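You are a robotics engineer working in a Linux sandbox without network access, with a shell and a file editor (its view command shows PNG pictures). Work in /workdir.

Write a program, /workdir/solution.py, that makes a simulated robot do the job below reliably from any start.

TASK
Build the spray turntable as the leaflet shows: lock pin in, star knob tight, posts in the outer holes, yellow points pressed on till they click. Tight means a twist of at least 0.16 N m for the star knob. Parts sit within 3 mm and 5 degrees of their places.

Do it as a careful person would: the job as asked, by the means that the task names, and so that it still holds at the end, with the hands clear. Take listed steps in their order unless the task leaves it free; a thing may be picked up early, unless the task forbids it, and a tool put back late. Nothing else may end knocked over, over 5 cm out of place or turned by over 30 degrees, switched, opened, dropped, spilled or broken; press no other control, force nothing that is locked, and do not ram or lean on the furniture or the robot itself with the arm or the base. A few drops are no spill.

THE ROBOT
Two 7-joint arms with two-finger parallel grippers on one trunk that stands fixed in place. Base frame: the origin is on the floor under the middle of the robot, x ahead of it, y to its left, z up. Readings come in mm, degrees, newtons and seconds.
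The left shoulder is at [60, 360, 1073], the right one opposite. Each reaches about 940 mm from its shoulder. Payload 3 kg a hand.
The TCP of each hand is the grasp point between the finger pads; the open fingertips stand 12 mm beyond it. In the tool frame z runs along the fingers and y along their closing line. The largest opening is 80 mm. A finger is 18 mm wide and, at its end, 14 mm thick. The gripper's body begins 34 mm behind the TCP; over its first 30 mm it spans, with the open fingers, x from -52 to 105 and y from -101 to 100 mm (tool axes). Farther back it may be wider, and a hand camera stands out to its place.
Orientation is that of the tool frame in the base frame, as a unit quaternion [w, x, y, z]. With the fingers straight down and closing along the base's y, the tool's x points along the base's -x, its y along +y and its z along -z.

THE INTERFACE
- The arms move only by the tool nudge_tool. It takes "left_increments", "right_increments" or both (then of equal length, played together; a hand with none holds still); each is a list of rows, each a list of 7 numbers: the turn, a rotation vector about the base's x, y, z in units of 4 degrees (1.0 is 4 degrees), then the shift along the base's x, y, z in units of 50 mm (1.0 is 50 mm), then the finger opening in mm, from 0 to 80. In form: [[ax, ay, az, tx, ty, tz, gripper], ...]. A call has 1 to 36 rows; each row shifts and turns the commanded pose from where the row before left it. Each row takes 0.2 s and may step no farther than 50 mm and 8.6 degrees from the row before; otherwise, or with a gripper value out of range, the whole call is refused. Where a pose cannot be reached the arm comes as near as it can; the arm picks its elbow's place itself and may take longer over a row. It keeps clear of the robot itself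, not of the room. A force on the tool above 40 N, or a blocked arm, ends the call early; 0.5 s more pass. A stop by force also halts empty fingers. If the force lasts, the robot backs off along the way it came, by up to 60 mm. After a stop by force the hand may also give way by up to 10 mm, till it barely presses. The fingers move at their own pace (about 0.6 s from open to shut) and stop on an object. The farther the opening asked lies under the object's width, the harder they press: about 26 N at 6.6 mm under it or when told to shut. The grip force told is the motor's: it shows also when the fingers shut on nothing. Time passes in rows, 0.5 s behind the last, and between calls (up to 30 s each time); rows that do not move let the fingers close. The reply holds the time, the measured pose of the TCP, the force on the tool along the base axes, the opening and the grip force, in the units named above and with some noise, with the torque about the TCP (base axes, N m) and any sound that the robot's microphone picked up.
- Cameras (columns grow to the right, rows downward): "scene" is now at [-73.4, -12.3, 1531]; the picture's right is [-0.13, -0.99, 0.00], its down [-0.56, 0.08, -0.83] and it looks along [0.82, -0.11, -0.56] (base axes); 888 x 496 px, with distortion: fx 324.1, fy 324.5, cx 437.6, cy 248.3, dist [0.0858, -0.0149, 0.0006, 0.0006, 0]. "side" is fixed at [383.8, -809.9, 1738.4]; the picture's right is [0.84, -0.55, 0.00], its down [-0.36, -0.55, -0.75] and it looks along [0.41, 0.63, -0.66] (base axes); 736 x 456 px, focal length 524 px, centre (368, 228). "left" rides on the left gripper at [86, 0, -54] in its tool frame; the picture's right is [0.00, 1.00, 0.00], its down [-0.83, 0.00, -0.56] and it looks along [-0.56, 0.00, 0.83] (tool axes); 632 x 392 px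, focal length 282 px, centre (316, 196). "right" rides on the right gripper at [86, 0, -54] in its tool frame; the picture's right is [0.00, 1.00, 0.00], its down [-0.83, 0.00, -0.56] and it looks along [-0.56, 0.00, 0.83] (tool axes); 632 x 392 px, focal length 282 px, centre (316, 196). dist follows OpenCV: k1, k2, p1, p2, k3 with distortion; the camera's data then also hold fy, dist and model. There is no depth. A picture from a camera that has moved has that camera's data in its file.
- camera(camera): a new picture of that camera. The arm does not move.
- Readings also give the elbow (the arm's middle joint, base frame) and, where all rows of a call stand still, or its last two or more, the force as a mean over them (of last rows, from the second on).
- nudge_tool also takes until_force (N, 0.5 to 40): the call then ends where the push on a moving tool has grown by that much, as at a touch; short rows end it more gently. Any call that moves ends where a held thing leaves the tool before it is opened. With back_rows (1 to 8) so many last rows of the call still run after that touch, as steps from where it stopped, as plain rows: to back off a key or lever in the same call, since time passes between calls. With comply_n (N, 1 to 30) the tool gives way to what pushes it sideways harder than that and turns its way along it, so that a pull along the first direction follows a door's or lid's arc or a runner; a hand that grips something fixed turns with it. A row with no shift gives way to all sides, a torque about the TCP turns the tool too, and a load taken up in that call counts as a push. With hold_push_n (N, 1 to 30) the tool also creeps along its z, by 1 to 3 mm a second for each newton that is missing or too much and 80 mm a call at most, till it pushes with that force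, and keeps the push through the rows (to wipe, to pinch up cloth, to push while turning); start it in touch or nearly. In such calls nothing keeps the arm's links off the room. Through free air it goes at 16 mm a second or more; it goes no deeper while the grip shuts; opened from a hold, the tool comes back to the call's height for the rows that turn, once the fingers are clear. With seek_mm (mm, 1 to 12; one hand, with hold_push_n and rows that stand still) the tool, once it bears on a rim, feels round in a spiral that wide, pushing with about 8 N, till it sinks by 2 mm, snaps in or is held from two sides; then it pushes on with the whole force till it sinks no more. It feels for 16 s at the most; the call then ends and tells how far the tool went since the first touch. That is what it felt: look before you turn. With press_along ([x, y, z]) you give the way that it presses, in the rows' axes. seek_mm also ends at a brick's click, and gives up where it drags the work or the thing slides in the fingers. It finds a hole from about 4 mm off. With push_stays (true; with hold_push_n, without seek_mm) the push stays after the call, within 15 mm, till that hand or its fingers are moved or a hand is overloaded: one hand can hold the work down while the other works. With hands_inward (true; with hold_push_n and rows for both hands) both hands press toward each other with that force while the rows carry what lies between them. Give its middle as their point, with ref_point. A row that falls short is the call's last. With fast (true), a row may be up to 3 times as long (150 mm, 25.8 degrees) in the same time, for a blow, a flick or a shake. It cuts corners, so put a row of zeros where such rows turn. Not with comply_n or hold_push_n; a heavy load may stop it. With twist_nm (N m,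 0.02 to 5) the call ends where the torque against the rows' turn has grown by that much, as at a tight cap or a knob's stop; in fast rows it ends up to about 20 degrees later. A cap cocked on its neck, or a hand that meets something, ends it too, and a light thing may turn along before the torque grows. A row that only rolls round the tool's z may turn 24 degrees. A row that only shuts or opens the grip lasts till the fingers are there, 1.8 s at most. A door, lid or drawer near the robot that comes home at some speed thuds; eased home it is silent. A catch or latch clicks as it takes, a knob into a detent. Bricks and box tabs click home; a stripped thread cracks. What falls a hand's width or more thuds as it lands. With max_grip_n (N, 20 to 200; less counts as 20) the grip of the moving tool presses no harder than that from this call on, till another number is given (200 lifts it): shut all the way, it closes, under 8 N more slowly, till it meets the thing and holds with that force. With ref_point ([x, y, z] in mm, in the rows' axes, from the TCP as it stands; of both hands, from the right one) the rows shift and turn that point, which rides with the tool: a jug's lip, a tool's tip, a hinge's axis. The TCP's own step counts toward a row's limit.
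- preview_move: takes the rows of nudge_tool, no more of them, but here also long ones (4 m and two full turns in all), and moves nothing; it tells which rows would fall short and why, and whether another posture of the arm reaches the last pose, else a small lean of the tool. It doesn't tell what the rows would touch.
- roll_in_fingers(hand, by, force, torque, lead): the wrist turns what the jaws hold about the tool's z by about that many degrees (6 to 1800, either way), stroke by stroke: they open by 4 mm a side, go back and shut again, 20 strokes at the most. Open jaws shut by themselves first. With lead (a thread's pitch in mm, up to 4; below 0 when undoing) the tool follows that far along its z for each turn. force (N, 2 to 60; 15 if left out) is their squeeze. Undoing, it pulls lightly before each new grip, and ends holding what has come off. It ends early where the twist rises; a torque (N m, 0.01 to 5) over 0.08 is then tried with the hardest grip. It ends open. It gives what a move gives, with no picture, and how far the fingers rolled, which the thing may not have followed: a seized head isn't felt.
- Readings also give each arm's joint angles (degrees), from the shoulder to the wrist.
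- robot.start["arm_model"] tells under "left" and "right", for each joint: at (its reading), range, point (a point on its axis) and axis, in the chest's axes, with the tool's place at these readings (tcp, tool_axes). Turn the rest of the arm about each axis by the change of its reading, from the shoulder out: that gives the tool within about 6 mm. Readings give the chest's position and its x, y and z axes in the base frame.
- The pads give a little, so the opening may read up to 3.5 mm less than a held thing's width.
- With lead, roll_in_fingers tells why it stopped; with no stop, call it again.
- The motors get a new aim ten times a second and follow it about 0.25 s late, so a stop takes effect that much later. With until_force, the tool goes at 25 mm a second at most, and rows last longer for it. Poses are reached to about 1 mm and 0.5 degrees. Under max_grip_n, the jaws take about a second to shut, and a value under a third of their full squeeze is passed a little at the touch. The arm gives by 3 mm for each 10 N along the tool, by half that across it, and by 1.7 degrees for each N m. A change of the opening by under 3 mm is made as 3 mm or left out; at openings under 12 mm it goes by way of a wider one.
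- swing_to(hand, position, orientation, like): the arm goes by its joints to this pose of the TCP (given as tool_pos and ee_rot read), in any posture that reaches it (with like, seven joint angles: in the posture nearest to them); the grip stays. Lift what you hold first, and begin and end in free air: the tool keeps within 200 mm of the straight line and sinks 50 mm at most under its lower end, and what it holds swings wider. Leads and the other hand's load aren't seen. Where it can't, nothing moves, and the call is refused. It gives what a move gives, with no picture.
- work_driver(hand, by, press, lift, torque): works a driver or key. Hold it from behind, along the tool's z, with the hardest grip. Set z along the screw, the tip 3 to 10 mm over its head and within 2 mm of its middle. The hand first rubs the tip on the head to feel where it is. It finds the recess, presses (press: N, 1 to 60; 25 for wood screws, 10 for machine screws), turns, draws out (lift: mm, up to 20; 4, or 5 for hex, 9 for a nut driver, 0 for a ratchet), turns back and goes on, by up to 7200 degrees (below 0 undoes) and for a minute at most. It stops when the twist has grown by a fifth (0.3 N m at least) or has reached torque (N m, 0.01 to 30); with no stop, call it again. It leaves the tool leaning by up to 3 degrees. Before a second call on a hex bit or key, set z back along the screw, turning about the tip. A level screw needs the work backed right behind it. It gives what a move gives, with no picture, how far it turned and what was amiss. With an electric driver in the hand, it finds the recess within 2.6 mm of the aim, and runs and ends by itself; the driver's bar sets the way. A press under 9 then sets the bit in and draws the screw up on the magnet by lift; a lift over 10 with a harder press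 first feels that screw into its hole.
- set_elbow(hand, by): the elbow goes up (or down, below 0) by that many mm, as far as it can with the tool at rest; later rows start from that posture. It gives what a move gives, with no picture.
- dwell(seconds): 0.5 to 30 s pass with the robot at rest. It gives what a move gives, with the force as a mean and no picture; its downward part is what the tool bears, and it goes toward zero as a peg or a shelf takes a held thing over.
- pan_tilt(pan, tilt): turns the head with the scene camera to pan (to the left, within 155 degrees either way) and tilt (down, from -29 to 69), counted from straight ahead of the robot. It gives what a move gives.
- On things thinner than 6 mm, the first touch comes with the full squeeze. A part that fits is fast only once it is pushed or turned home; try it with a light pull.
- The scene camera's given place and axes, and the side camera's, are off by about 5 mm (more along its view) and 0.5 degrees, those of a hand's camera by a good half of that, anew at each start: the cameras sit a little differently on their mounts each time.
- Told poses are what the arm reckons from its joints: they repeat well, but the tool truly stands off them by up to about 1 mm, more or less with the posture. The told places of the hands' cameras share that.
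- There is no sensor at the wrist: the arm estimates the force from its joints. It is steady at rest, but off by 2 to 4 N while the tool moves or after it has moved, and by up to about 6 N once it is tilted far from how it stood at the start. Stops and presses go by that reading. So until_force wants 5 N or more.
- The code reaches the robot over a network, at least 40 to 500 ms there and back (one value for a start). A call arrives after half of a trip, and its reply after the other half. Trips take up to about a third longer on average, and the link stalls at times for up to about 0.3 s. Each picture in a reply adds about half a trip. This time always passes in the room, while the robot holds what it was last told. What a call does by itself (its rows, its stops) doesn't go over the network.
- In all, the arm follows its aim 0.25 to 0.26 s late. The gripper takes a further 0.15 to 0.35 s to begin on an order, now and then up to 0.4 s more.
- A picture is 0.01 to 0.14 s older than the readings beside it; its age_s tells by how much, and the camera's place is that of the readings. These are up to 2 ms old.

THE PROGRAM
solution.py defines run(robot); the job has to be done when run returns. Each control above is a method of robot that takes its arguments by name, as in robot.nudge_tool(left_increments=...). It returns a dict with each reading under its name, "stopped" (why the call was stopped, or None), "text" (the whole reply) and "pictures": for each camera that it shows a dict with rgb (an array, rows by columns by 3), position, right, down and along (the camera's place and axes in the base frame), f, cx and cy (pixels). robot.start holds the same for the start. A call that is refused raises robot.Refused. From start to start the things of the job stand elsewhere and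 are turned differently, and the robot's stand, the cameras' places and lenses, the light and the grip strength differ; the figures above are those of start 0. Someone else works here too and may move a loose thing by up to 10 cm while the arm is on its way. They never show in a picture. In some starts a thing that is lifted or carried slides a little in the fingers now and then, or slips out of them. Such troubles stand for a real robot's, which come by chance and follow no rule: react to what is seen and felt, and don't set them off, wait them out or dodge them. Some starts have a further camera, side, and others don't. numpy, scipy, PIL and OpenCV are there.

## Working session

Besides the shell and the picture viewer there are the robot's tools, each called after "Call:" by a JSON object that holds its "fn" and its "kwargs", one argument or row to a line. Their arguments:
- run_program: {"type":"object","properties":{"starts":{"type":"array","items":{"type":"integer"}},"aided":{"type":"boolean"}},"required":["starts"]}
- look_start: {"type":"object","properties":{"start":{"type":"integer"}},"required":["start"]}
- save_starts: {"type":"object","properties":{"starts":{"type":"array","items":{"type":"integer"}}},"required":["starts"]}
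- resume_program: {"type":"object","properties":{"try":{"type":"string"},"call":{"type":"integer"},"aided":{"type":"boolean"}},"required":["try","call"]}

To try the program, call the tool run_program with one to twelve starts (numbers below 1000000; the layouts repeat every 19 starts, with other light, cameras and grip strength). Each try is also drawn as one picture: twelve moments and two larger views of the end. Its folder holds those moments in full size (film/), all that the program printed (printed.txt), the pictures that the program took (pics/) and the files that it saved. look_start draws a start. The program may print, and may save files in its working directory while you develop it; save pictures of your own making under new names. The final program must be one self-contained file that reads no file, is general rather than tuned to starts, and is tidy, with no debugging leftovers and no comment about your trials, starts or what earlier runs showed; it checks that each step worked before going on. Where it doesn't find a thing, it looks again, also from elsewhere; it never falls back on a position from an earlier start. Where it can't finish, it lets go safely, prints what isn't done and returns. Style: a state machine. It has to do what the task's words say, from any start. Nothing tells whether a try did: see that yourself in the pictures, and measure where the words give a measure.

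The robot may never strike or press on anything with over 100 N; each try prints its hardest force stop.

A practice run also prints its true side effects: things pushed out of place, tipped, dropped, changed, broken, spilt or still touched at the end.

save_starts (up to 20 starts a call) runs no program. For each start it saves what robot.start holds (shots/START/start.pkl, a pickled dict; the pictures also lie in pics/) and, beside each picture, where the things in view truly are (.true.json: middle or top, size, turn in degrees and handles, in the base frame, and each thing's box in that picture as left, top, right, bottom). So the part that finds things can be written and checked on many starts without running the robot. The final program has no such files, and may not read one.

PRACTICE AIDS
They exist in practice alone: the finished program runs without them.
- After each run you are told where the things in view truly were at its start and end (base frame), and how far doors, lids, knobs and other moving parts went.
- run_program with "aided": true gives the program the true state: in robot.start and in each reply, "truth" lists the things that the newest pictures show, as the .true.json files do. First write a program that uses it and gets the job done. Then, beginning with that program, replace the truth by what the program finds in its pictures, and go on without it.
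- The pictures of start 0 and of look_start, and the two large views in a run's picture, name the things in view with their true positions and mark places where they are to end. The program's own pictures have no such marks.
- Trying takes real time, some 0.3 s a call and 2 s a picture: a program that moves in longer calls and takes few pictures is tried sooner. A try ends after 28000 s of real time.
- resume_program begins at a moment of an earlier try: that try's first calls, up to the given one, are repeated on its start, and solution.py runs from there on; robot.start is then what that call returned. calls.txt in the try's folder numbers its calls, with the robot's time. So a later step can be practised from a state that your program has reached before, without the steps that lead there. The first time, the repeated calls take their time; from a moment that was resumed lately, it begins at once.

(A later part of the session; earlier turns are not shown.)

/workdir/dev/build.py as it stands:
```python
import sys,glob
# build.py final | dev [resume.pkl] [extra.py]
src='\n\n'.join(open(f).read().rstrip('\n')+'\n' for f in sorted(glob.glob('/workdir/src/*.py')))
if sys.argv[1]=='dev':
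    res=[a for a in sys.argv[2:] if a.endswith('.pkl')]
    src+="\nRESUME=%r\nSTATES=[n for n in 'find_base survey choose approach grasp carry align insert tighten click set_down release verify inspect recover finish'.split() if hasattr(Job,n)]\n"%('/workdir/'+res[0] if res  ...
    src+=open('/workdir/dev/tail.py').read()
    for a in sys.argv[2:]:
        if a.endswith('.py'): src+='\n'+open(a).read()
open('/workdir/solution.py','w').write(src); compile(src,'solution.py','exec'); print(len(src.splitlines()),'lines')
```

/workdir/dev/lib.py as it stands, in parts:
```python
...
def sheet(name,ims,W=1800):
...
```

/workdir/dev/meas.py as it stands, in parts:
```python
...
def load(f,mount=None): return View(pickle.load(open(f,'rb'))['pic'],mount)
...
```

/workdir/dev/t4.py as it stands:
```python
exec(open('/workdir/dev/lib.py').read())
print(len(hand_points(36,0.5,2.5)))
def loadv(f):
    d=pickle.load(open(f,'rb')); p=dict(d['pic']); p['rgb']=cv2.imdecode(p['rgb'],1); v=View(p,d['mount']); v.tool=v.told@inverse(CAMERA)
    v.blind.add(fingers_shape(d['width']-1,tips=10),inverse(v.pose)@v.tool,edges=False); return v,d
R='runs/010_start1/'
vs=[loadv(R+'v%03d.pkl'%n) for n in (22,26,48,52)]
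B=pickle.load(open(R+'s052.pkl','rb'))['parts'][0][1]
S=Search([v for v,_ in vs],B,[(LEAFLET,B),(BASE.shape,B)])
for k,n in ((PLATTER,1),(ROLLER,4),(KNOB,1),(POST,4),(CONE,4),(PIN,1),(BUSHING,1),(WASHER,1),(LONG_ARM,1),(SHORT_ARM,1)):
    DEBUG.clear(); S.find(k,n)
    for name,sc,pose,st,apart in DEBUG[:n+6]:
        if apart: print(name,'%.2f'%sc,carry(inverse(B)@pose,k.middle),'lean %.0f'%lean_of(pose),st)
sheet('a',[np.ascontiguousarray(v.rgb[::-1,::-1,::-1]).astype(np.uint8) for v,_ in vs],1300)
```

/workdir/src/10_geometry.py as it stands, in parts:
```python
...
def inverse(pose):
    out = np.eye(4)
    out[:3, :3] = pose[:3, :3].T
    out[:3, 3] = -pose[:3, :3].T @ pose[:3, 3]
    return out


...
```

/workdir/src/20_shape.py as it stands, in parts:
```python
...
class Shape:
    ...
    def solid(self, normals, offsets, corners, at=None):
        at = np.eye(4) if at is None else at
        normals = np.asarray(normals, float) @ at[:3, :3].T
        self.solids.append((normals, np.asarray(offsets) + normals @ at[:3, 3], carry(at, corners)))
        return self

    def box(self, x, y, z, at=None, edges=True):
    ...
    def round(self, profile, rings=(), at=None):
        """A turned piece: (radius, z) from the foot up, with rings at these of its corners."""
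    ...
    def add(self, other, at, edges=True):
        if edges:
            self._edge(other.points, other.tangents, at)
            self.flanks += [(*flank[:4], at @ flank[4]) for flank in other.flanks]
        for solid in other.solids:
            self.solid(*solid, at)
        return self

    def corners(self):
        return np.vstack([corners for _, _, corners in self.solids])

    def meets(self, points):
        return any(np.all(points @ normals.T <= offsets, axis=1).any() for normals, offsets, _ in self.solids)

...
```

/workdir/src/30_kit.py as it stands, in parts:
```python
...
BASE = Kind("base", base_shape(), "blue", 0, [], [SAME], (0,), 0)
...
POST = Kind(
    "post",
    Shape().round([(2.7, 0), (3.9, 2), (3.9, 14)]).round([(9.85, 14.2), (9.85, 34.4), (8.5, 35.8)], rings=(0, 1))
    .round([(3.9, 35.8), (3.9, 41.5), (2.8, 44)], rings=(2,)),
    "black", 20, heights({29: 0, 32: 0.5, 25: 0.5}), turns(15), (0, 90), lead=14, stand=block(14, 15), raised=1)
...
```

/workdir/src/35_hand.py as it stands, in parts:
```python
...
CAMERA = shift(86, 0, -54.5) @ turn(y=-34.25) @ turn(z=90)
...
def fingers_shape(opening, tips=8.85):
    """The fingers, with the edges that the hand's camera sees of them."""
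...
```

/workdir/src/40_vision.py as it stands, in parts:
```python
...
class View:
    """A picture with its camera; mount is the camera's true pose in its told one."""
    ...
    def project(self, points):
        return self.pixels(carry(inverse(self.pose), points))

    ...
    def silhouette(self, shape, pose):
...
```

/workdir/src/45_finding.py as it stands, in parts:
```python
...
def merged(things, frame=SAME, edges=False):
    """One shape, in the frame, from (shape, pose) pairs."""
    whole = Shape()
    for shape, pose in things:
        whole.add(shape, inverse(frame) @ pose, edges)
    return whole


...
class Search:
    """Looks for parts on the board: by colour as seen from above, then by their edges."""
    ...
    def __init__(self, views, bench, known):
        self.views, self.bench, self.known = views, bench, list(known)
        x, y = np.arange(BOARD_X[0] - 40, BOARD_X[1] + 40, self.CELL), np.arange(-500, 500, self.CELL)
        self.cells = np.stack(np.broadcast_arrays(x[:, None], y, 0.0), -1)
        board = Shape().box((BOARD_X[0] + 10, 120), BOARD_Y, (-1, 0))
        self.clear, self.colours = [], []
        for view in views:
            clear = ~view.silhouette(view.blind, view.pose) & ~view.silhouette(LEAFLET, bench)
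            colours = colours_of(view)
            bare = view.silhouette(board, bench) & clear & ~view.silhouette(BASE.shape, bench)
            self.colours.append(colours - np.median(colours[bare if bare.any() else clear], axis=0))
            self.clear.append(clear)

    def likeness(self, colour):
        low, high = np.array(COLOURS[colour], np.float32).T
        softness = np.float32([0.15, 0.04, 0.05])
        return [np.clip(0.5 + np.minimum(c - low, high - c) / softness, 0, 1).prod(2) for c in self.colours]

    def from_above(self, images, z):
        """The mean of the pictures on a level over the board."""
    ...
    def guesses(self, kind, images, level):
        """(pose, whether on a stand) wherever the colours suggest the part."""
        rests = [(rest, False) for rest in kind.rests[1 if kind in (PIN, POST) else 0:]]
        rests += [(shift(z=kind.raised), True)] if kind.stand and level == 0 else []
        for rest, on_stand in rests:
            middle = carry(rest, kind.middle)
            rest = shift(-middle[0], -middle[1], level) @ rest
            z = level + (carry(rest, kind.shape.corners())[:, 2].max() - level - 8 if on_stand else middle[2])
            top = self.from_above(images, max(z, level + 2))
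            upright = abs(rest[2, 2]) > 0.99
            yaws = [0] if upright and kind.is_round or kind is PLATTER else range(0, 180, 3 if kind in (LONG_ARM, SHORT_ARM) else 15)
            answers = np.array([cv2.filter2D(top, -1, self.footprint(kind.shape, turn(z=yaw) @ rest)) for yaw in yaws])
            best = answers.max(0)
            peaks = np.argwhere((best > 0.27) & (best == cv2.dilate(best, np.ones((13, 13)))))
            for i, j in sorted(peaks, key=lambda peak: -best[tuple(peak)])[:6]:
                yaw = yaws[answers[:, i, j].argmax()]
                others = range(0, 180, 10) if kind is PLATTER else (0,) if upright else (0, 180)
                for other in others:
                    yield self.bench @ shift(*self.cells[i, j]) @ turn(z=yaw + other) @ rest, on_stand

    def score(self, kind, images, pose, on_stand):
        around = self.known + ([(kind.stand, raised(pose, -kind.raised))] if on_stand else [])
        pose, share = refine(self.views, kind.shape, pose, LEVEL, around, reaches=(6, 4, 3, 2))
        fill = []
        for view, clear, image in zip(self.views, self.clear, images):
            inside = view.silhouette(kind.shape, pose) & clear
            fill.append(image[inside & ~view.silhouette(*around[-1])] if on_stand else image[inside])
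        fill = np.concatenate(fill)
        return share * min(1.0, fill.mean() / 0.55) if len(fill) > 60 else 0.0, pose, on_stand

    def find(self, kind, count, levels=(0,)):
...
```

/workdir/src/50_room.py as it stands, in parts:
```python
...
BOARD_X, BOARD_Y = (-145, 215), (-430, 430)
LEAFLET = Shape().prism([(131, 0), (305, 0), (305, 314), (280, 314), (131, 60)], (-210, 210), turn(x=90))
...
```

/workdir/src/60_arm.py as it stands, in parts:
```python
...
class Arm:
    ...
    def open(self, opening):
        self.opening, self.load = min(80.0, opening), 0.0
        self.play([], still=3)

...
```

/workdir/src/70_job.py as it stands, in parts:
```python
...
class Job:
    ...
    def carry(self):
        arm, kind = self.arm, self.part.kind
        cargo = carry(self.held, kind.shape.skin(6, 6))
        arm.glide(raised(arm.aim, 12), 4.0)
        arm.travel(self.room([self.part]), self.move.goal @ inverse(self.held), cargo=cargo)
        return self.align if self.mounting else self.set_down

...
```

View /workdir/pics/a.png

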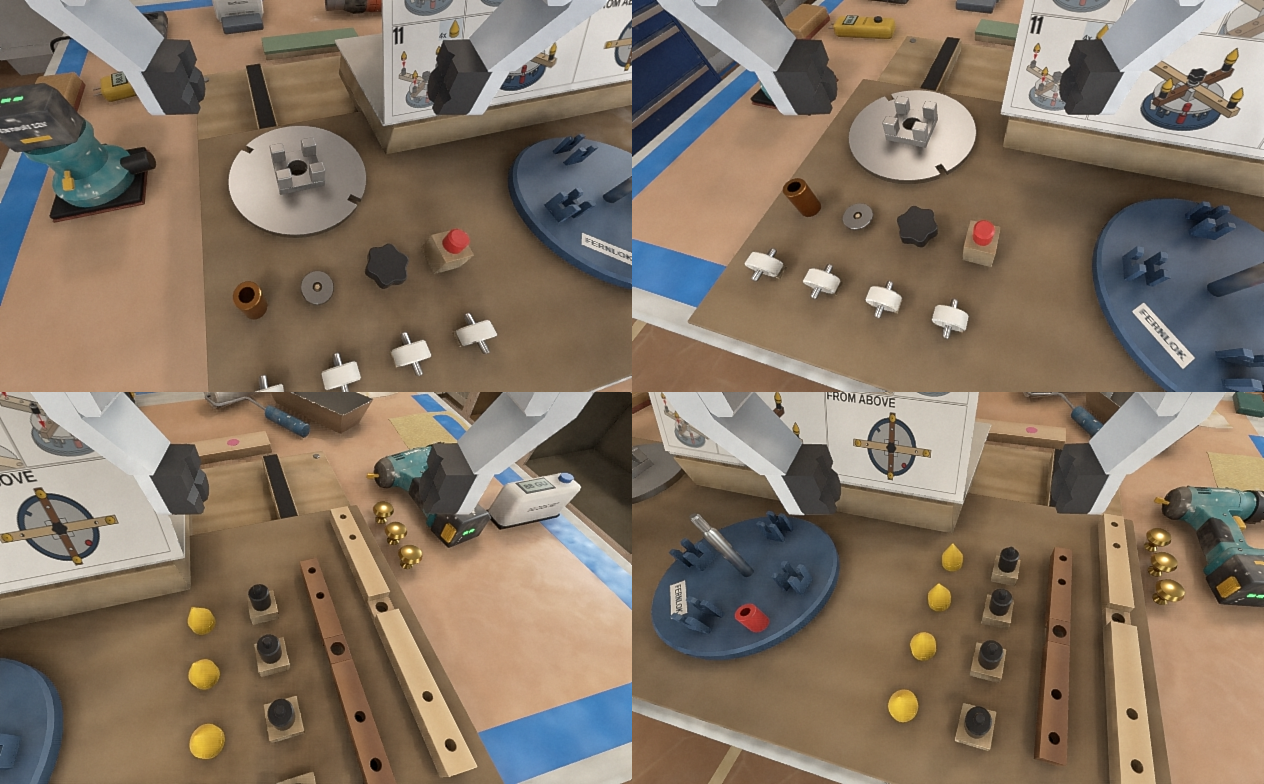

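```bash
cd /workdir && python3 - <<'E'
p='src/45_finding.py'; s=open(p).read()
s=s.replace('''        board = Shape().box((BOARD_X[0] + 10, 120), BOARD_Y, (-1, 0))
''','''        self.likely = np.float32(self.on_board(self.cells))
        board = Shape().box((BOARD_X[0] + 10, 120), BOARD_Y, (-1, 0))
''')
s=s.replace('''    def likeness(self, colour):''','''    @staticmethod
    def on_board(points):
        """1 on the board, and less off it, where other things stand about."""
        x, y = points[..., 0], np.abs(points[..., 1])
        return np.clip(1 - np.max([BOARD_X[0] - x, x - BOARD_X[1] + 25, y - BOARD_Y[1]], axis=0) / 40, 0.6, 1)

    def likeness(self, colour):''')
s=s.replace('''            best = answers.max(0)
            peaks = np.argwhere((best > 0.27) & (best == cv2.dilate(best, np.ones((13, 13)))))
            for i, j in sorted(peaks, key=lambda peak: -best[tuple(peak)])[:6]:''','''            best = answers.max(0) * self.likely
            peaks = np.argwhere((best > 0.27) & (best == cv2.dilate(best, np.ones((13, 13)))))
            for i, j in sorted(peaks, key=lambda peak: -best[tuple(peak)])[:8]:''')
s=s.replace('''        fill = np.concatenate(fill)
        return share * min(1.0, fill.mean() / 0.55) if len(fill) > 60 else 0.0, pose, on_stand''','''        fill, middle = np.concatenate(fill), carry(pose, kind.middle)
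        if len(fill) < 60 or merged(part for part in self.known if part[0] is not kind.stand).meets(middle[None]):
            return 0.0, pose, on_stand
        return share * min(1.0, fill.mean() / 0.55) * self.on_board(carry(inverse(self.bench), middle)), pose, on_stand''')
open(p,'w').write(s)
E
python3 dev/t4.py; python3 dev/build.py dev runs/010_start1/s161.pkl; grep -n "^161\|^160" runs/010_start1/calls.txt | cut -c1-200; head -3 runs/010_start1/calls.txt | cut -c1-200
```

```text
3490
platter 0.67 [125.66 315.13  17.85] lean 0 False
roller 0.61 [-79.25 385.4   14.  ] lean 90 False
roller 0.52 [-79.97 210.79  14.  ] lean 90 False
roller 0.51 [-79.62 327.09  14.  ] lean 90 False
roller 0.46 [-80.01 268.85  14.  ] lean 90 False
star knob 0.81 [ -9.8 262.1  13.4] lean 0 False
star knob 0.22 [ -24.74 -275.2    13.4 ] lean 180 False
star knob 0.22 [ -24.28 -275.49   13.4 ] lean 180 False
star knob 0.20 [ 231.45 -328.77   13.4 ] lean 0 False
star knob 0.20 [  37.81 -279.59   13.4 ] lean 180 False
star knob 0.19 [  95.08 -274.15   13.4 ] lean 180 False
post 0.78 [  85.16 -275.11   23.  ] lean 0 True
post 0.77 [  28.86 -275.17   23.  ] lean 0 True
post 0.74 [ -27.58 -275.19   23.  ] lean 0 True
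post 0.27 [ 254.06 -482.01    9.85] lean 90 False
point 0.97 [ -83.75 -211.91   17.  ] lean 0 False
point 0.90 [ -27.43 -211.8    17.  ] lean 0 False
point 0.88 [  29.04 -211.74   17.  ] lean 0 False
point 0.88 [  85.5  -211.57   17.  ] lean 0 False
lock pin 0.67 [ -9.62 199.61  24.  ] lean 0 True
lock pin 0.17 [  0.97 183.93  12.45] lean 100 False
lock pin 0.16 [ -0.19 185.07   8.9 ] lean 90 False
lock pin 0.10 [  0.91 187.95   8.9 ] lean 90 False
lock pin 0.10 [  0.9  184.37  12.45] lean 100 False
lock pin 0.00 [-47.  -42.    8.9] lean 90 False
bushing 0.83 [ -9.64 385.19  20.  ] lean 0 False
washer 0.75 [ -9.6  327.21   9.  ] lean 0 True
washer 0.18 [-141.47  430.41    9.  ] lean 0 True
washer 0.15 [-141.63  430.41    2.  ] lean 0 False
washer 0.14 [-141.39  464.2     9.  ] lean 0 True
washer 0.12 [-141.44  466.96    2.  ] lean 0 False
washer 0.10 [-142.26  -95.21    2.  ] lean 0 False
long arm 0.89 [  51.48 -395.57    9.  ] lean 0 False
long arm 0.65 [ -94.48 -395.5     9.  ] lean 0 False
long arm 0.56 [ 111.46 -395.62    9.  ] lean 0 False
long arm 0.50 [ 153.22 -395.65    9.  ] lean 0 False
long arm 0.45 [ 191.37 -395.75    9.  ] lean 0 False
long arm 0.27 [ 217.31 -395.69    9.  ] lean 0 False
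long arm 0.16 [ -66.09 -428.76    9.  ] lean 0 False
short arm 0.79 [  16.41 -335.34    9.  ] lean 0 False
short arm 0.09 [-151.55  337.35    9.  ] lean 0 False
short arm 0.08 [-152.15 -120.26    9.  ] lean 0 False
short arm 0.08 [-144.02   15.76    9.  ] lean 0 False
short arm 0.06 [-145.01   -5.54    9.  ] lean 0 False
1584 lines
160:160 231.9 s nudge_tool
161:161 232.0 s camera
1 1.3 s nudge_tool
2 4.7 s nudge_tool
3 5.6 s nudge_tool
```

```bash
cd /workdir && cat >> dev/lib.py <<'E'
def loadv(f):
    d=pickle.load(open(f,'rb')); p=dict(d['pic']); p['rgb']=cv2.imdecode(p['rgb'],1); v=View(p,d['mount']); v.tool=v.told@inverse(CAMERA)
    v.blind.add(fingers_shape(d['width']-1,tips=10),inverse(v.pose)@v.tool,edges=False); return v,d
def show(v,sc=1): return cv2.resize(np.ascontiguousarray(v.rgb[::-1,::-1,::-1]).astype(np.uint8),None,fx=sc,fy=sc,interpolation=cv2.INTER_CUBIC)
E
cat > dev/t5.py <<'E'
exec(open('/workdir/dev/lib.py').read())
R='runs/010_start1/'
vs=[loadv(R+'v%03d.pkl'%n) for n in (22,26,48,52)]
B=pickle.load(open(R+'s052.pkl','rb'))['parts'][0][1]
S=Search([v for v,_ in vs],B,[(LEAFLET,B),(BASE.shape,B)])
im=S.likeness('black')
g=lambda a: cv2.cvtColor(np.uint8(a*255),cv2.COLOR_GRAY2BGR)
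sheet('a',[g(i[::-1,::-1]) for i in im]+[cv2.resize(g(S.from_above(im,37)[::-1,::-1]),None,fx=2,fy=2)],1300)
v=vs[3][0]
for x in (-84,-28,28,84):
    px=v.project(carry(B,[(x,-275,37)]))[0].round().astype(int); print(px,S.colours[3][px[1]-2:px[1]+3,px[0]-2:px[0]+3].mean((0,1)))
E
python3 dev/t5.py
```

```text
[285  63] [-0.57 -0.14  0.23]
[272 133] [-0.73 -0.14  0.22]
[262 186] [-0.92 -0.14  0.24]
[254 229] [-0.92 -0.14  0.26]
```

View /workdir/pics/a.png

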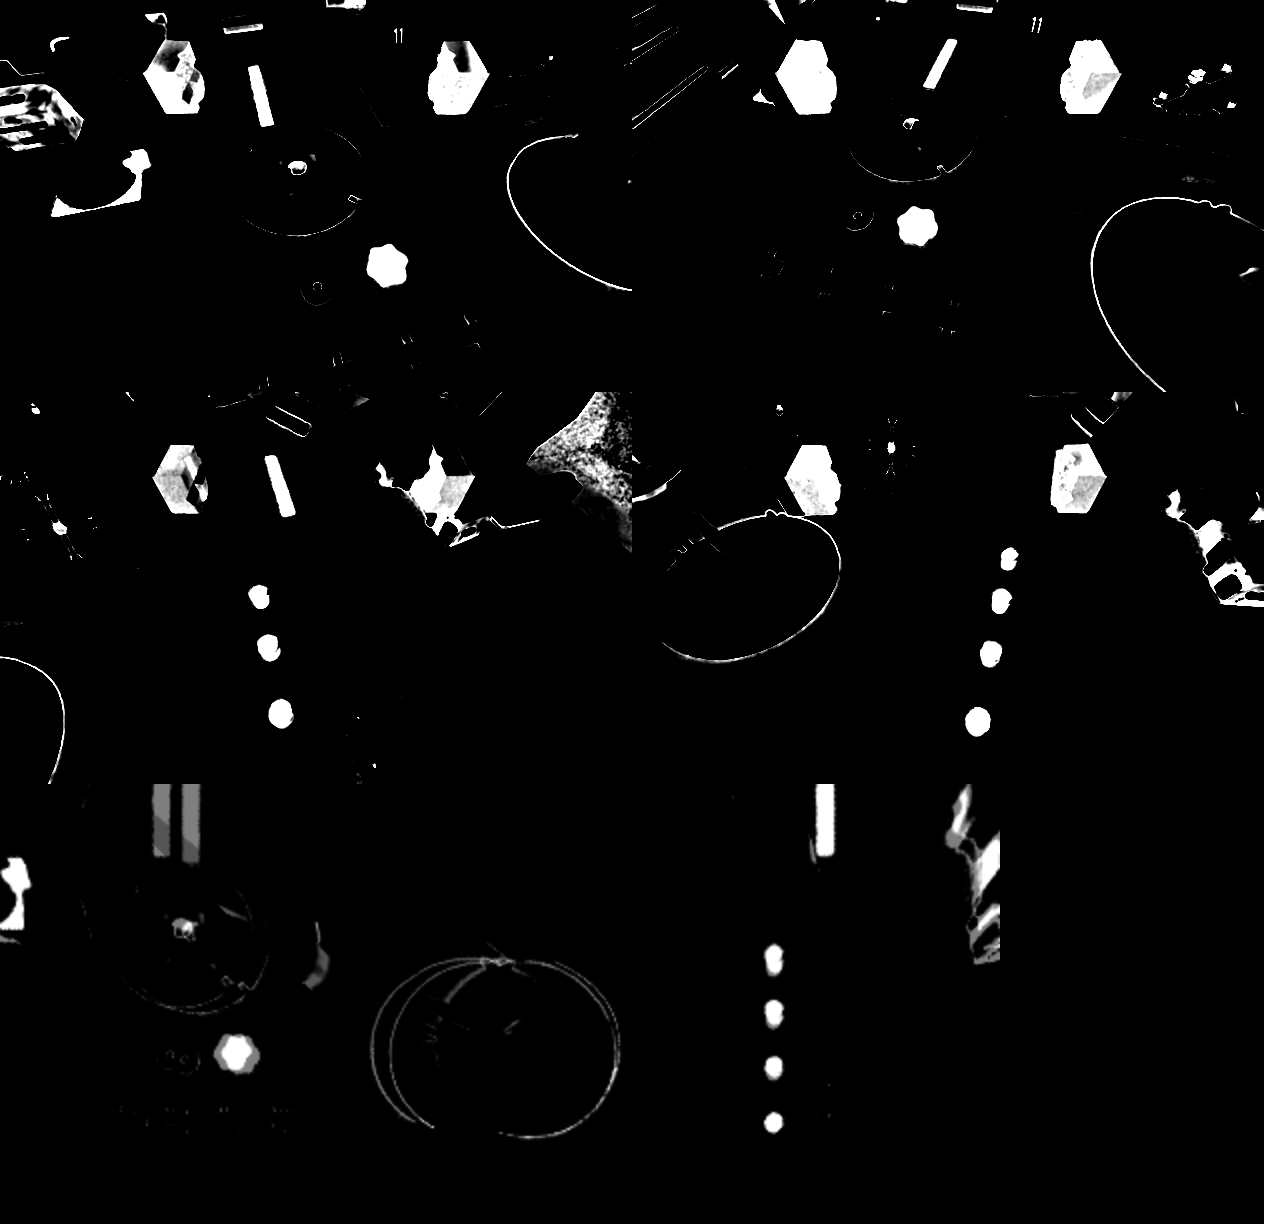

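```bash
cd /workdir && cat >> dev/t5.py <<'E'
for pose,st in S.guesses(POST,im,0):
    if st: print(carry(inverse(B)@pose,POST.middle),st,S.score(POST,im,pose,st)[0])
E
python3 dev/t5.py
```

```text
[285  63] [-0.57 -0.14  0.23]
[272 133] [-0.73 -0.14  0.22]
[262 186] [-0.92 -0.14  0.24]
[254 229] [-0.92 -0.14  0.26]
[  25. -276.   23.] True 0.767673595816356
[-13. 264.  23.] True 0.16508767947393807
[  79. -276.   23.] True 0.7757792225341541
[ -29. -276.   23.] True 0.736086600574174
[ 193. -326.   23.] True 0.21270664540080186
[ -85. -276.   23.] True 0.0
[163. 482.  23.] True 0.14713194749520206
[ 245. -326.   23.] True 0.16762397306322344
```

```bash
cd /workdir && python3 - <<'E'
p='src/45_finding.py'; s=open(p).read()
s=s.replace('''        fill = []
        for view, clear, image in zip(self.views, self.clear, images):
            inside = view.silhouette(kind.shape, pose) & clear
            fill.append(image[inside & ~view.silhouette(*around[-1])] if on_stand else image[inside])
        fill, middle = np.concatenate(fill), carry(pose, kind.middle)
        if len(fill) < 60 or merged(part for part in self.known if part[0] is not kind.stand).meets(middle[None]):
''','''        shape = kind.shape.above(kind.stand.corners()[:, 2].max() - kind.raised - 1) if on_stand else kind.shape
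        fill = np.concatenate([image[view.silhouette(shape, pose) & clear]
                               for view, clear, image in zip(self.views, self.clear, images)])
        middle = carry(pose, kind.middle)
        if len(fill) < 60 or merged(thing for thing in self.known if thing[0] is not kind.stand).meets(middle[None]):
''')
open(p,'w').write(s)
p='src/20_shape.py'; s=open(p).read()
s=s.replace('''    def corners(self):''','''    def above(self, z):
        """The solids that lie wholly above a height."""
        shape = Shape()
        shape.solids = [solid for solid in self.solids if solid[2][:, 2].min() >= z]
        return shape

    def corners(self):''')
open(p,'w').write(s)
E
python3 dev/t4.py | grep -v " 0\.[012]"; python3 dev/build.py dev
```

```text
3490
platter 0.67 [125.66 315.13  17.85] lean 0 False
roller 0.61 [-79.25 385.4   14.  ] lean 90 False
roller 0.52 [-79.97 210.79  14.  ] lean 90 False
roller 0.51 [-79.62 327.09  14.  ] lean 90 False
roller 0.46 [-80.01 268.85  14.  ] lean 90 False
star knob 0.81 [ -9.8 262.1  13.4] lean 0 False
post 0.82 [ -83.79 -275.21   23.  ] lean 0 True
post 0.78 [  85.16 -275.11   23.  ] lean 0 True
post 0.77 [  28.86 -275.17   23.  ] lean 0 True
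post 0.74 [ -27.58 -275.19   23.  ] lean 0 True
point 0.97 [ -83.75 -211.91   17.  ] lean 0 False
point 0.90 [ -27.43 -211.8    17.  ] lean 0 False
point 0.88 [  29.04 -211.74   17.  ] lean 0 False
point 0.88 [  85.5  -211.57   17.  ] lean 0 False
lock pin 0.67 [ -9.62 199.61  24.  ] lean 0 True
bushing 0.83 [ -9.64 385.19  20.  ] lean 0 False
washer 0.75 [ -9.6  327.21   9.  ] lean 0 True
long arm 0.89 [  51.48 -395.57    9.  ] lean 0 False
long arm 0.65 [ -94.48 -395.5     9.  ] lean 0 False
long arm 0.56 [ 111.46 -395.62    9.  ] lean 0 False
long arm 0.50 [ 153.22 -395.65    9.  ] lean 0 False
long arm 0.45 [ 191.37 -395.75    9.  ] lean 0 False
short arm 0.79 [  16.41 -335.34    9.  ] lean 0 False
1589 lines
```

Call:
{"fn": "run_program", "kwargs": {
  "starts": [1],
  "aided": true
}}

```text
start 1: the program ran to its end; ended at 3305 s after 2439 calls; force stops 0; side effects: none; picture: runs/011_start1/film.png
truly, at the start (base frame, mm): nylon roller middle [525.0, 350.0, 990.0], turned -89.0 degrees; nylon roller middle [525.0, 292.0, 990.0], turned -89.0 degrees; nylon roller middle [525.0, 234.0, 990.0], turned -89.0 degrees; nylon roller middle [525.0, 176.0, 990.0], turned -89.0 degrees; bronze bushing middle [595.0, 350.0, 996.0], turned -90.0 degrees; platter middle [730.0, 280.0, 994.0], turned -90.0 degrees; long arm middle [655.0, -430.0, 985.0], turned 0.0 degrees; short arm middle [620.0, -370.0, 985.0], turned 0.0 degrees; thick washer middle [595.0, 292.0, 985.0], turned -90.0 degrees; lock pin middle [595.0, 165.0, 1000.0], turned -90.0 degrees; riser post middle [520.0, -310.0, 999.0], turned -90.0 degrees; riser post middle [576.0, -310.0, 999.0], turned -90.0 degrees; riser post middle [632.0, -310.0, 999.0], turned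 -90.0 degrees; riser post middle [688.0, -310.0, 999.0], turned -90.0 degrees; star knob middle [595.0, 227.0, 989.0], turned -90.0 degrees; cone point middle [520.0, -247.0, 993.0], turned -90.0 degrees
truly, at the end (base frame, mm): nylon roller middle [667.0, -35.0, 1008.0], turned 90.0 degrees; nylon roller middle [605.0, -97.0, 1008.0], turned 0.0 degrees; nylon roller middle [543.0, -35.0, 1008.0], turned -89.0 degrees; nylon roller middle [605.0, 28.0, 1008.0], turned -1.0 degrees; bronze bushing middle [605.0, -35.0, 1012.0], turned -127.0 degrees; platter middle [604.0, -34.0, 1040.0], turned -91.0 degrees; long arm middle [605.0, -34.0, 1049.0], turned 89.0 degrees; short arm middle [605.0, -34.0, 1048.0], turned -1.0 degrees; thick washer middle [605.0, -36.0, 1059.0], turned -121.0 degrees; lock pin middle [553.0, -86.0, 1023.0], turned -80.0 degrees; riser post middle [520.0, -310.0, 999.0], turned -90.0 degrees; riser post middle [576.0, -310.0, 999.0], turned -90.0 degrees; riser post middle [632.0, -310.0, 999.0], turned -90.0 degrees; riser post middle [700.0, -269.0, 986.0], turned 55.0 degrees; star knob middle [605.0, -35.0, 1075.0], turned -119.0 degrees; cone point middle [520.0, -247.0, 993.0], turned -90.0 degrees
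in row 2 (left hand): the torque grew by the amount asked; the commanded pose is now the measured one
      #2407 ['twist_nm'] ['stopped in row 2 (left hand): the torque grew by the amount asked; the commanded pose is now the measured one'] [604.3, -35.6, 1084.2] [0.6, -0.8, 3.7]
stroke to 59, turned 2581, twist -0.06, stopped in row 2 (left hand): the torque grew by the amount asked; the commanded pose is now the measured one
      #2411 ['twist_nm'] ['stopped in row 2 (left hand): the torque grew by the amount asked; the commanded pose is now the measured one'] [604.3, -35.7, 1084.3] [-0.2, -0.9, 3.8]
stroke to 59, turned 2581, twist 0.03, stopped in row 2 (left hand): the torque grew by the amount asked; the commanded pose is now the measured one
      #2415 ['twist_nm'] ['stopped in row 2 (left hand): the torque grew by the amount asked; the commanded pose is now the measured one'] [604.4, -35.6, 1084.2] [1.0, -1.0, 2.6]
stroke to 60, turned 2580, twist 0.11, stopped in row 2 (left hand): the torque grew by the amount asked; the commanded pose is now the measured one
      #2419 ['twist_nm'] ['stopped in row 2 (left hand): the torque grew by the amount asked; the commanded pose is now the measured one'] [604.4, -35.5, 1084.3] [0.0, -1.2, 4.7]
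stroke to 61, turned 2579, twist 0.63, stopped in row 2 (left hand): the torque grew by the amount asked; the commanded pose is now the measured one
[2420 t3276 c9.3] tighten 
[2423 t3280 c0.0] release 
      pic 2424
      sight_host q0.59 d [-0.45  0.41  0.17] r [ 0.   -0.    0.41]
      verify q0.80 d [ 0.18 -0.07 -0.98] r [ 0.91 -0.42  0.41]
star knob tight: off by 1.0 mm, 1.0 degrees, share 0.80
[2424 t3280 c0.2] verify 
[2424 t3280 c0.4] choose == post 1 in its outer hole: right cost 0.1 grip [ 0.  0. 29.] yaw -0 lean 0 -> yaw 13 lean 0 mounting True
      pic 2429
      approach q0.81 d [-0.41  0.15  0.  ] r [ 0.   -0.   -0.01]
[2429 t3292 c0.6] approach err [ 1.31 -0.42  0.02] tilt 0
[2435 t3301 c0.0] grasp w 19.8 gf 39 q [ -1.  18.   6. 104.  -2.  58.   6.]
      #2438 [] ['stopped in row 4 (right hand): the held thing left the tool; the commanded pose is now the measured one'] [692.0, -243.1, 1042.2] [-0.1, -0.1, 0.3]
carry: the part has left the fingers
giving up: no recovery
finish: the part has left the fingers
not done: post 1 in its outer hole; post 2 in its outer hole; post 3 in its outer hole; post 4 in its outer hole; point 1 clicked on; point 2 clicked on; point 3 clicked on; point 4 clicked on
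```

```bash
cd /workdir && awk '/choose == bushing/{f=1} f' runs/011_start1/printed.txt | grep -v "^      pic" | cut -c1-230 | head -135
```

```text
[147 t222 c0.4] choose == bushing on the spindle: left cost 1.3 grip [ 0.  0. 41.] yaw -0 lean 0 -> yaw -30 lean 0 mounting True
      approach q0.82 d [-0.33 -0.34  0.  ] r [ 0.  0. -0.]
[150 t229 c0.3] approach err [ 0.4  -0.22  0.04] tilt 0
[156 t238 c0.0] grasp w 21.4 gf 39 q [  8.   2.  -7. 125.   0.  54.   1.]
[159 t244 c0.1] carry 
      sight_held q0.82 d [-0.34  0.24  0.2 ] r [-0.2  -0.41  0.  ]
      sight_held q0.85 d [-0.57  0.39  0.57] r [-0.39 -0.8   0.01]
      sight_host q0.59 d [ 0.06  0.02 -0.28] r [ 0.    0.   -0.05]
[161 t245 c0.4] align inhand [ 0.74  0.01 -0.2  -0.04 -0.45 -0.  ] seat [ 0.06  0.02 -0.28]
      sight_held q0.73 d [-0.11  0.03  0.09] r [-0.17 -0.22  0.  ]
      sight_held q0.75 d [-0.34  0.15  0.54] r [-0.4  -0.53 -0.  ]
[163 t252 c0.3] insert inhand [ 1.05  0.01 -0.28  0.01 -0.73  0.  ] seat [ 0.06  0.02 -0.28] at [0.03 0.08 0.99] q [29. 24.  8. 89. -3. 68.  8.]
[166 t256 c0.0] release 
      sight_host q0.56 d [ 0.05 -0.   -0.4 ] r [-0.    0.   -0.05]
      verify q0.87 d [0.17 0.39 1.19] r [-0.45 -0.53 -0.  ]
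bushing on the spindle: off by 1.3 mm, 0.7 degrees, share 0.87
[167 t256 c0.1] verify 
[167 t256 c0.2] choose == platter on the bushing: left cost 1.0 grip [ 0.  0. 25.] yaw -90 lean 0 -> yaw -90 lean 0 mounting True
      sight_host q0.58 d [-0.11 -0.13 -0.39] r [0.   0.   0.03]
      approach q0.54 d [-1.21 -0.22  0.  ] r [-0.    0.   -0.16]
[173 t265 c0.9] approach err [-0.17 -0.39 -0.11] tilt 0
[178 t274 c0.0] grasp w 51.8 gf 39 q [  1.  26.   7.  94.  -3.  61. -81.]
[181 t281 c0.1] carry 
      sight_held q0.55 d [-0.04 -0.15  1.15] r [-0.38  0.02 -0.  ]
      sight_held q0.54 d [-0.14 -0.15  1.15] r [-0.37 -0.06  0.1 ]
[185 t284 c0.7] align inhand [ 0.01 -0.03 -1.15  0.02 -0.38  0.  ] seat [-0.11 -0.13 -0.39]
      #186 ['until_force'] ["stopped in row 24 (left hand): the force on the tool changed by as much as was asked; the commanded pose now lies on the row's line, as far along as the tool got"] [604.5, -35.2, 1050.6] [0.5, -0.5, -4
      #187 ['hold_push_n', 'seek_mm', 'press_along'] ['the left tool went since the first touch: [-1.1, 0.9, -2.7]', 'stopped in row 3 (left hand): it sank and bears again, or is held from two sides; the commanded pose is now the 
      sight_held q0.52 d [ 0.06 -0.    0.03] r [ 0.01  0.02 -0.03]
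      sight_held q0.52 d [ 0.06 -0.    0.03] r [ 0.    0.03 -0.02]
[188 t302 c1.0] insert inhand [ 0.01  0.04 -1.19  0.04 -0.37  0.03] seat [-0.11 -0.13 -0.39] at [-1.1   0.43  1.45] q [ 22.  24.  17.  91.  -8.  67. -50.]
[191 t307 c0.0] release 
      sight_host q0.68 d [-0.    0.03 -0.37] r [-0. -0.  0.]
      verify q0.61 d [-1.06  0.65  1.22] r [-0.22 -0.21 -0.58]
platter on the bushing: off by 1.8 mm, 0.3 degrees, share 0.61
[192 t307 c0.1] verify 
[192 t307 c0.2] choose == lock pin in: left cost 0.6 grip [ 0.  0. 47.] yaw -15 lean 0 -> yaw -15 lean 0 mounting True
      approach q0.78 d [-0.35  0.15  0.  ] r [ 0.  0. -0.]
[195 t311 c0.4] approach err [ 0.24 -0.33  0.03] tilt 0
[203 t321 c0.0] grasp w 16.6 gf 39 q [ 14.   6.   6. 118.  -1.  56.   6.]
[206 t327 c0.1] carry 
      sight_held q0.77 d [-0.25  0.14  0.27] r [0.17 0.53 0.  ]
      sight_held q0.78 d [-0.44  0.26  0.24] r [0.37 0.87 0.  ]
      sight_host q0.57 d [-1.37  0.43  1.15] r [ 0.  -0.  -0.3]
[212 t332 c0.4] align inhand [-0.18  0.05 -0.27 -0.03  0.56  0.  ] seat [-1.64  0.71  1.14]
      #213 ['until_force'] ["stopped in row 12 (left hand): the force on the tool changed by as much as was asked; the commanded pose now lies on the row's line, as far along as the tool got"] [551.2, -85.9, 1063.2] [-0.5, -1.7, 1
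      #214 ['hold_push_n', 'seek_mm', 'press_along'] ['the left tool went since the first touch: [1.9, -1.1, -15.8]', 'stopped in row 3 (left hand): it sank and bears again, or is held from two sides; the commanded pose is now the
      sight_held q0.58 d [-0.3  -0.03 -0.  ] r [0.05 0.3  0.  ]
      sight_held q0.61 d [-0.62 -0.13  0.09] r [-0.14  0.57  0.  ]
[215 t338 c0.3] insert inhand [-0.16 -0.03 -0.27  0.    0.86 -0.  ] seat [-1.64  0.71  1.14] at [ 1.35 -0.87 -0.5 ] q [30. 22. 15. 93. -6. 65. 30.]
[218 t343 c0.0] release 
      sight_host q0.62 d [-0.94  0.35  1.32] r [ 0.  -0.   0.7]
      verify q0.73 d [-0.05 -0.02 -0.59] r [ 0.02  0.54 -0.  ]
lock pin in: off by 0.6 mm, 0.5 degrees, share 0.73
[219 t343 c0.1] verify 
[219 t343 c0.2] choose == long arm in the hub: right cost 0.6 grip [42.  0. 14.] yaw -0 lean 0 -> yaw 89 lean 0 mounting True
      approach q0.77 d [-0.62  0.64  0.  ] r [ 0.   -0.    0.08]
[224 t355 c0.6] approach err [ 0.23 -0.32  0.02] tilt 0
[231 t364 c0.0] grasp w 23.4 gf 39 q [-16.  21.  10. 103.  -4.  56.  -4.]
[234 t371 c0.1] carry 
      sight_held q0.78 d [-0.13 -0.17  0.74] r [-0.2  -0.01 -0.07]
      sight_held q0.79 d [-0.1  -0.18  0.78] r [-0.14 -0.1  -0.08]
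      sight_host q0.67 d [-0.08  0.71  0.82] r [0.   0.   0.84]
[240 t376 c0.6] align inhand [ 0.12  0.08 -0.6   0.02  0.2   0.07] seat [-0.08  0.71  0.82]
      #241 ['until_force'] ["stopped in row 18 (right hand): the force on the tool changed by as much as was asked; the commanded pose now lies on the row's line, as far along as the tool got"] [604.5, 7.4, 1053.5] [-0.6, -0.1, 0.
      sight_held q0.80 d [-0.01  0.05 -0.  ] r [ 0.06 -0.01 -0.02]
      sight_held q0.80 d [-0.    0.04 -0.  ] r [ 0.07 -0.02 -0.02]
[242 t381 c0.4] insert inhand [ 0.09  0.07 -0.64  0.03  0.14  0.09] seat [-0.08  0.71  0.82] at [-0.16 -0.15 -0.78] q [  5.  23.  34.  94. -14.  67. -48.]
[245 t385 c0.0] release 
      sight_host q0.59 d [-0.1   0.42  0.72] r [ 0.    0.   -0.08]
      verify q0.88 d [ 0.15 -0.   -0.57] r [0.33 0.07 0.1 ]
long arm in the hub: off by 0.6 mm, 0.3 degrees, share 0.88
[246 t385 c0.2] verify 
[246 t385 c0.2] choose == short arm in the hub: right cost 1.1 grip [42.  0. 17.] yaw -0 lean 0 -> yaw 0 lean 0 mounting True
      approach q0.77 d [0.   0.68 0.  ] r [ 0.   -0.    0.09]
[249 t391 c0.4] approach err [1.01 0.01 0.02] tilt 0
[257 t402 c0.0] grasp w 19.2 gf 39 q [-13.  14.  12. 112.  -3.  54.   1.]
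[260 t407 c0.1] carry 
      sight_held q0.81 d [-0.94  0.08  0.12] r [-0.   -0.27 -0.04]
      sight_held q0.82 d [-1.3   0.07  0.24] r [-0.05 -0.3  -0.05]
      sight_host q0.67 d [0.02 0.32 0.62] r [ 0.   -0.   -0.02]
[266 t413 c0.5] align inhand [ 1.02  0.06 -0.31  0.   -0.27  0.04] seat [0.02 0.32 0.62]
      #267 ['until_force'] ["stopped in row 16 (right hand): the force on the tool changed by as much as was asked; the commanded pose now lies on the row's line, as far along as the tool got"] [647.9, -34.6, 1064.9] [-0.3, -0.1, 
      #268 ['hold_push_n', 'seek_mm', 'press_along'] ['the right tool went since the first touch: [0.4, -2.3, -0.8]'] [648.9, -36.9, 1055.7] [3.6, 2.4, 7.0]
      sight_held q0.77 d [-1.31  0.01  0.85] r [ 0.01  0.39 -0.04]
      sight_held q0.77 d [-1.48 -0.01  1.  ] r [-0.06  0.43 -0.04]
[269 t434 c0.4] insert inhand [ 2.24 -0.02 -0.83  0.01  0.12  0.08] seat [0.02 0.32 0.62] at [-0.71 -0.34  0.39] q [10. 25. 23. 88. -9. 70. 36.]
[272 t439 c0.0] release 
      sight_host q0.68 d [ 0.07 -0.2   0.37] r [-0.   -0.   -1.47]
      verify q0.80 d [-0.    0.04 -0.08] r [-0.22 -0.28 -0.62]
short arm in the hub: off by 0.1 mm, 0.4 degrees, share 0.80
[273 t439 c0.2] verify 
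[273 t439 c0.4] choose == washer on the spindle: left cost 2.3 grip [0.  0.  7.5] yaw -0 lean 0 -> yaw -30 lean 0 mounting True
      approach q0.68 d [-0.14 -0.04  0.  ] r [ 0.   -0.   -0.01]
[278 t451 c0.5] approach err [ 0.41 -0.3   0.03] tilt 0
[284 t459 c0.0] grasp w 28.8 gf 39 q [ 14.   4.  -7. 126.   0.  50.   7.]
[287 t465 c0.1] carry 
      sight_held q0.74 d [-0.06  0.1   0.12] r [-0.75 -1.18 -0.  ]
      sight_held q0.77 d [-0.5   0.35  0.48] r [-0.94 -0.8  -0.01]
      sight_host q0.63 d [-0.9   0.15  0.75] r [-0.   -0.    0.13]
[293 t470 c0.3] align inhand [ 0.28  0.06 -0.11  0.06 -1.39  0.  ] seat [-0.91  0.16  0.75]
      sight_held q0.63 d [-0.04  0.1   0.02] r [-0.15 -0.21  0.  ]
      sight_held q0.64 d [ 0.18 -0.02 -0.06] r [-0.69 -0.55 -0.  ]
[295 t472 c0.3] insert inhand [ 0.4   0.14 -0.13  0.09 -1.65  0.  ] seat [-0.91  0.16  0.75] at [ 0.68 -0.15 -0.03] q [29. 23.  8. 86. -3. 72.  8.]
[298 t477 c0.0] release 
      sight_host q0.68 d [-0.61 -0.02  0.78] r [-0.   -0.    0.15]
      verify q0.82 d [0.07 0.44 0.3 ] r [-0.4 -0.9 -0. ]
washer on the spindle: off by 0.5 mm, 1.0 degrees, share 0.82
[299 t477 c0.1] verify 
[299 t477 c0.2] choose == star knob tight: left cost 0.0 grip [ 0.  0. 24.] yaw -30 lean 0 -> yaw -0 lean 0 mounting True
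      approach q0.77 d [-0.39 -0.66  0.  ] r [-0.   -0.    0.23]
[302 t481 c0.4] approach err [ 0.08 -0.72  0.43] tilt 0
[306 t488 c0.0] grasp w 33.9 gf 39 q [ 14.   5.   0. 123.  -0.  52. -16.]
[309 t493 c0.1] carry 
      sight_held q0.61 d [ 0.82 -0.02  0.77] r [ 0.01 -0.89 -0.02]
      sight_held q0.67 d [-0.    0.23  1.34] r [ 0.37  0.8  -0.15]
      sight_host q0.64 d [-0.76  0.16  0.43] r [-0.   -0.    0.15]
[313 t496 c0.4] align inhand [-0.45 -0.02 -0.77 -0.01 -0.89  0.02] seat [-0.76  0.16  0.43]
      #314 ['until_force'] ["stopped in row 6 (left hand): the force on the tool changed by as much as was asked; the commanded pose now lies on the row's line, as far along as the tool got"] [603.0, -35.0, 1096.7] [-0.9, -2.0, 1.
      #315 ['hold_push_n', 'seek_mm', 'press_along'] ['the left tool went since the first touch: [1.7, -0.5, -3.3]', 'stopped in row 3 (left hand): it sank and bears again, or is held from two sides; the commanded pose is now the 
      sight_held q0.61 d [-0.04  0.09  0.12] r [ 0.05 -0.29 -0.02]
      sight_held q0.71 d [-0.75  0.11  0.52] r [ 0.19  1.51 -0.1 ]
[316 t503 c0.3] insert inhand [-0.33  0.01 -1.28 -0.21  0.63  0.12] seat [-0.76  0.16  0.43] at [ 0.48 -0.17  0.33] q [29. 22.  8. 85. -3. 73. 38.]
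      #317 ['twist_nm'] ['stopped in row 11 (left hand): the torque grew by the amount asked; the commanded pose is now the measured one'] [604.7, -35.4, 1093.3] [-0.9, -1.3, 2.0]
stroke to -63, turned 63, twist -0.01, stopped in row 11 (left hand): the torque grew by the amount asked; the commanded pose is now the measured one
stroke to -180, turned 300, twist 0.00, None
stroke to -180, turned 480, twist -0.04, None
stroke to -180, turned 660, twist -0.12, None
      #334 ['twist_nm'] ['stopped in row 4 (left hand): the torque grew by the amount asked; the commanded pose is now the measured one'] [605.1, -35.3, 1093.3] [-0.5, -1.9, 1.7]
stroke to -18, turned 678, twist -0.01, stopped in row 4 (left hand): the torque grew by the amount asked; the commanded pose is now the measured one
stroke to -180, turned 900, twist -0.05, None
stroke to -180, turned 1140, twist 0.06, None
stroke to -180, turned 1380, twist -0.19, None
stroke to -180, turned 1560, twist 0.00, None
      #357 ['twist_nm'] ['stopped in row 11 (left hand): the torque grew by the amount asked; the commanded pose is now the measured one'] [604.6, -35.4, 1091.0] [-0.8, -1.0, 0.9]
```

```bash
cd /workdir && grep -c crack runs/011_start1/printed.txt; grep heard runs/011_start1/printed.txt | cut -c1-200 | head; grep "^stroke" runs/011_start1/printed.txt | cut -c1-62 | sed -n 9,40p; grep "^stroke" runs/011_start1/printed.txt | awk '{print $7}' | tr -d , | sort -n | awk '{a[NR]=$1} END{print a[1],a[int(NR*.05)],a[int(NR/2)],a[int(NR*.95)],a[NR-3],a[NR-1],a[NR]}'; tail -n 12 runs/011_start1/calls.txt
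```

```text
0
stroke to -180, turned 1560, twist 0.00, None
stroke to 2, turned 1618, twist 0.00, stopped in row 11 (left 
stroke to -180, turned 1800, twist -0.11, None
stroke to -168, turned 2028, twist -0.03, stopped in row 3 (le
stroke to -180, turned 2220, twist 0.00, None
stroke to -167, turned 2447, twist 0.05, stopped in row 4 (lef
stroke to -47, turned 2507, twist -0.09, stopped in row 12 (le
stroke to -14, turned 2534, twist -0.25, stopped in row 6 (lef
stroke to 45, turned 2535, twist -0.32, stopped in row 2 (left
stroke to 45, turned 2535, twist -0.34, stopped in row 2 (left
stroke to 45, turned 2535, twist -0.33, stopped in row 2 (left
stroke to 44, turned 2536, twist -0.43, stopped in row 2 (left
stroke to 44, turned 2536, twist -0.42, stopped in row 2 (left
stroke to 43, turned 2537, twist -0.35, stopped in row 2 (left
stroke to 43, turned 2537, twist -0.40, stopped in row 2 (left
stroke to 43, turned 2537, twist -0.39, stopped in row 2 (left
stroke to 42, turned 2538, twist -0.50, stopped in row 2 (left
stroke to 42, turned 2538, twist -0.39, stopped in row 2 (left
stroke to 42, turned 2538, twist -0.50, stopped in row 2 (left
stroke to 41, turned 2539, twist -0.50, stopped in row 2 (left
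stroke to 41, turned 2539, twist -0.57, stopped in row 2 (left
stroke to 41, turned 2539, twist -0.27, stopped in row 2 (left
stroke to 40, turned 2540, twist -0.39, stopped in row 2 (left
stroke to 39, turned 2541, twist -0.44, stopped in row 2 (left
stroke to 39, turned 2541, twist -0.48, stopped in row 2 (left
stroke to 39, turned 2541, twist -0.58, stopped in row 2 (left
stroke to 39, turned 2541, twist -0.53, stopped in row 2 (left
stroke to 39, turned 2541, twist -0.30, stopped in row 2 (left
stroke to 38, turned 2542, twist -0.53, stopped in row 2 (left
stroke to 38, turned 2542, twist -0.52, stopped in row 2 (left
stroke to 37, turned 2543, twist -0.47, stopped in row 2 (left
stroke to 37, turned 2543, twist -0.58, stopped in row 2 (left
-0.88 -0.64 -0.23 -0.01 0.07 0.11 0.63
2428 3292.3 s nudge_tool
2429 3292.3 s camera
2430 3293.7 s nudge_tool
2431 3294.6 s nudge_tool
2432 3295.6 s nudge_tool
2433 3298.0 s nudge_tool
2434 3298.9 s nudge_tool
2435 3300.7 s nudge_tool
2436 3301.9 s nudge_tool
2437 3302.8 s nudge_tool
2438 3304.1 s nudge_tool
2439 3304.9 s nudge_tool
```

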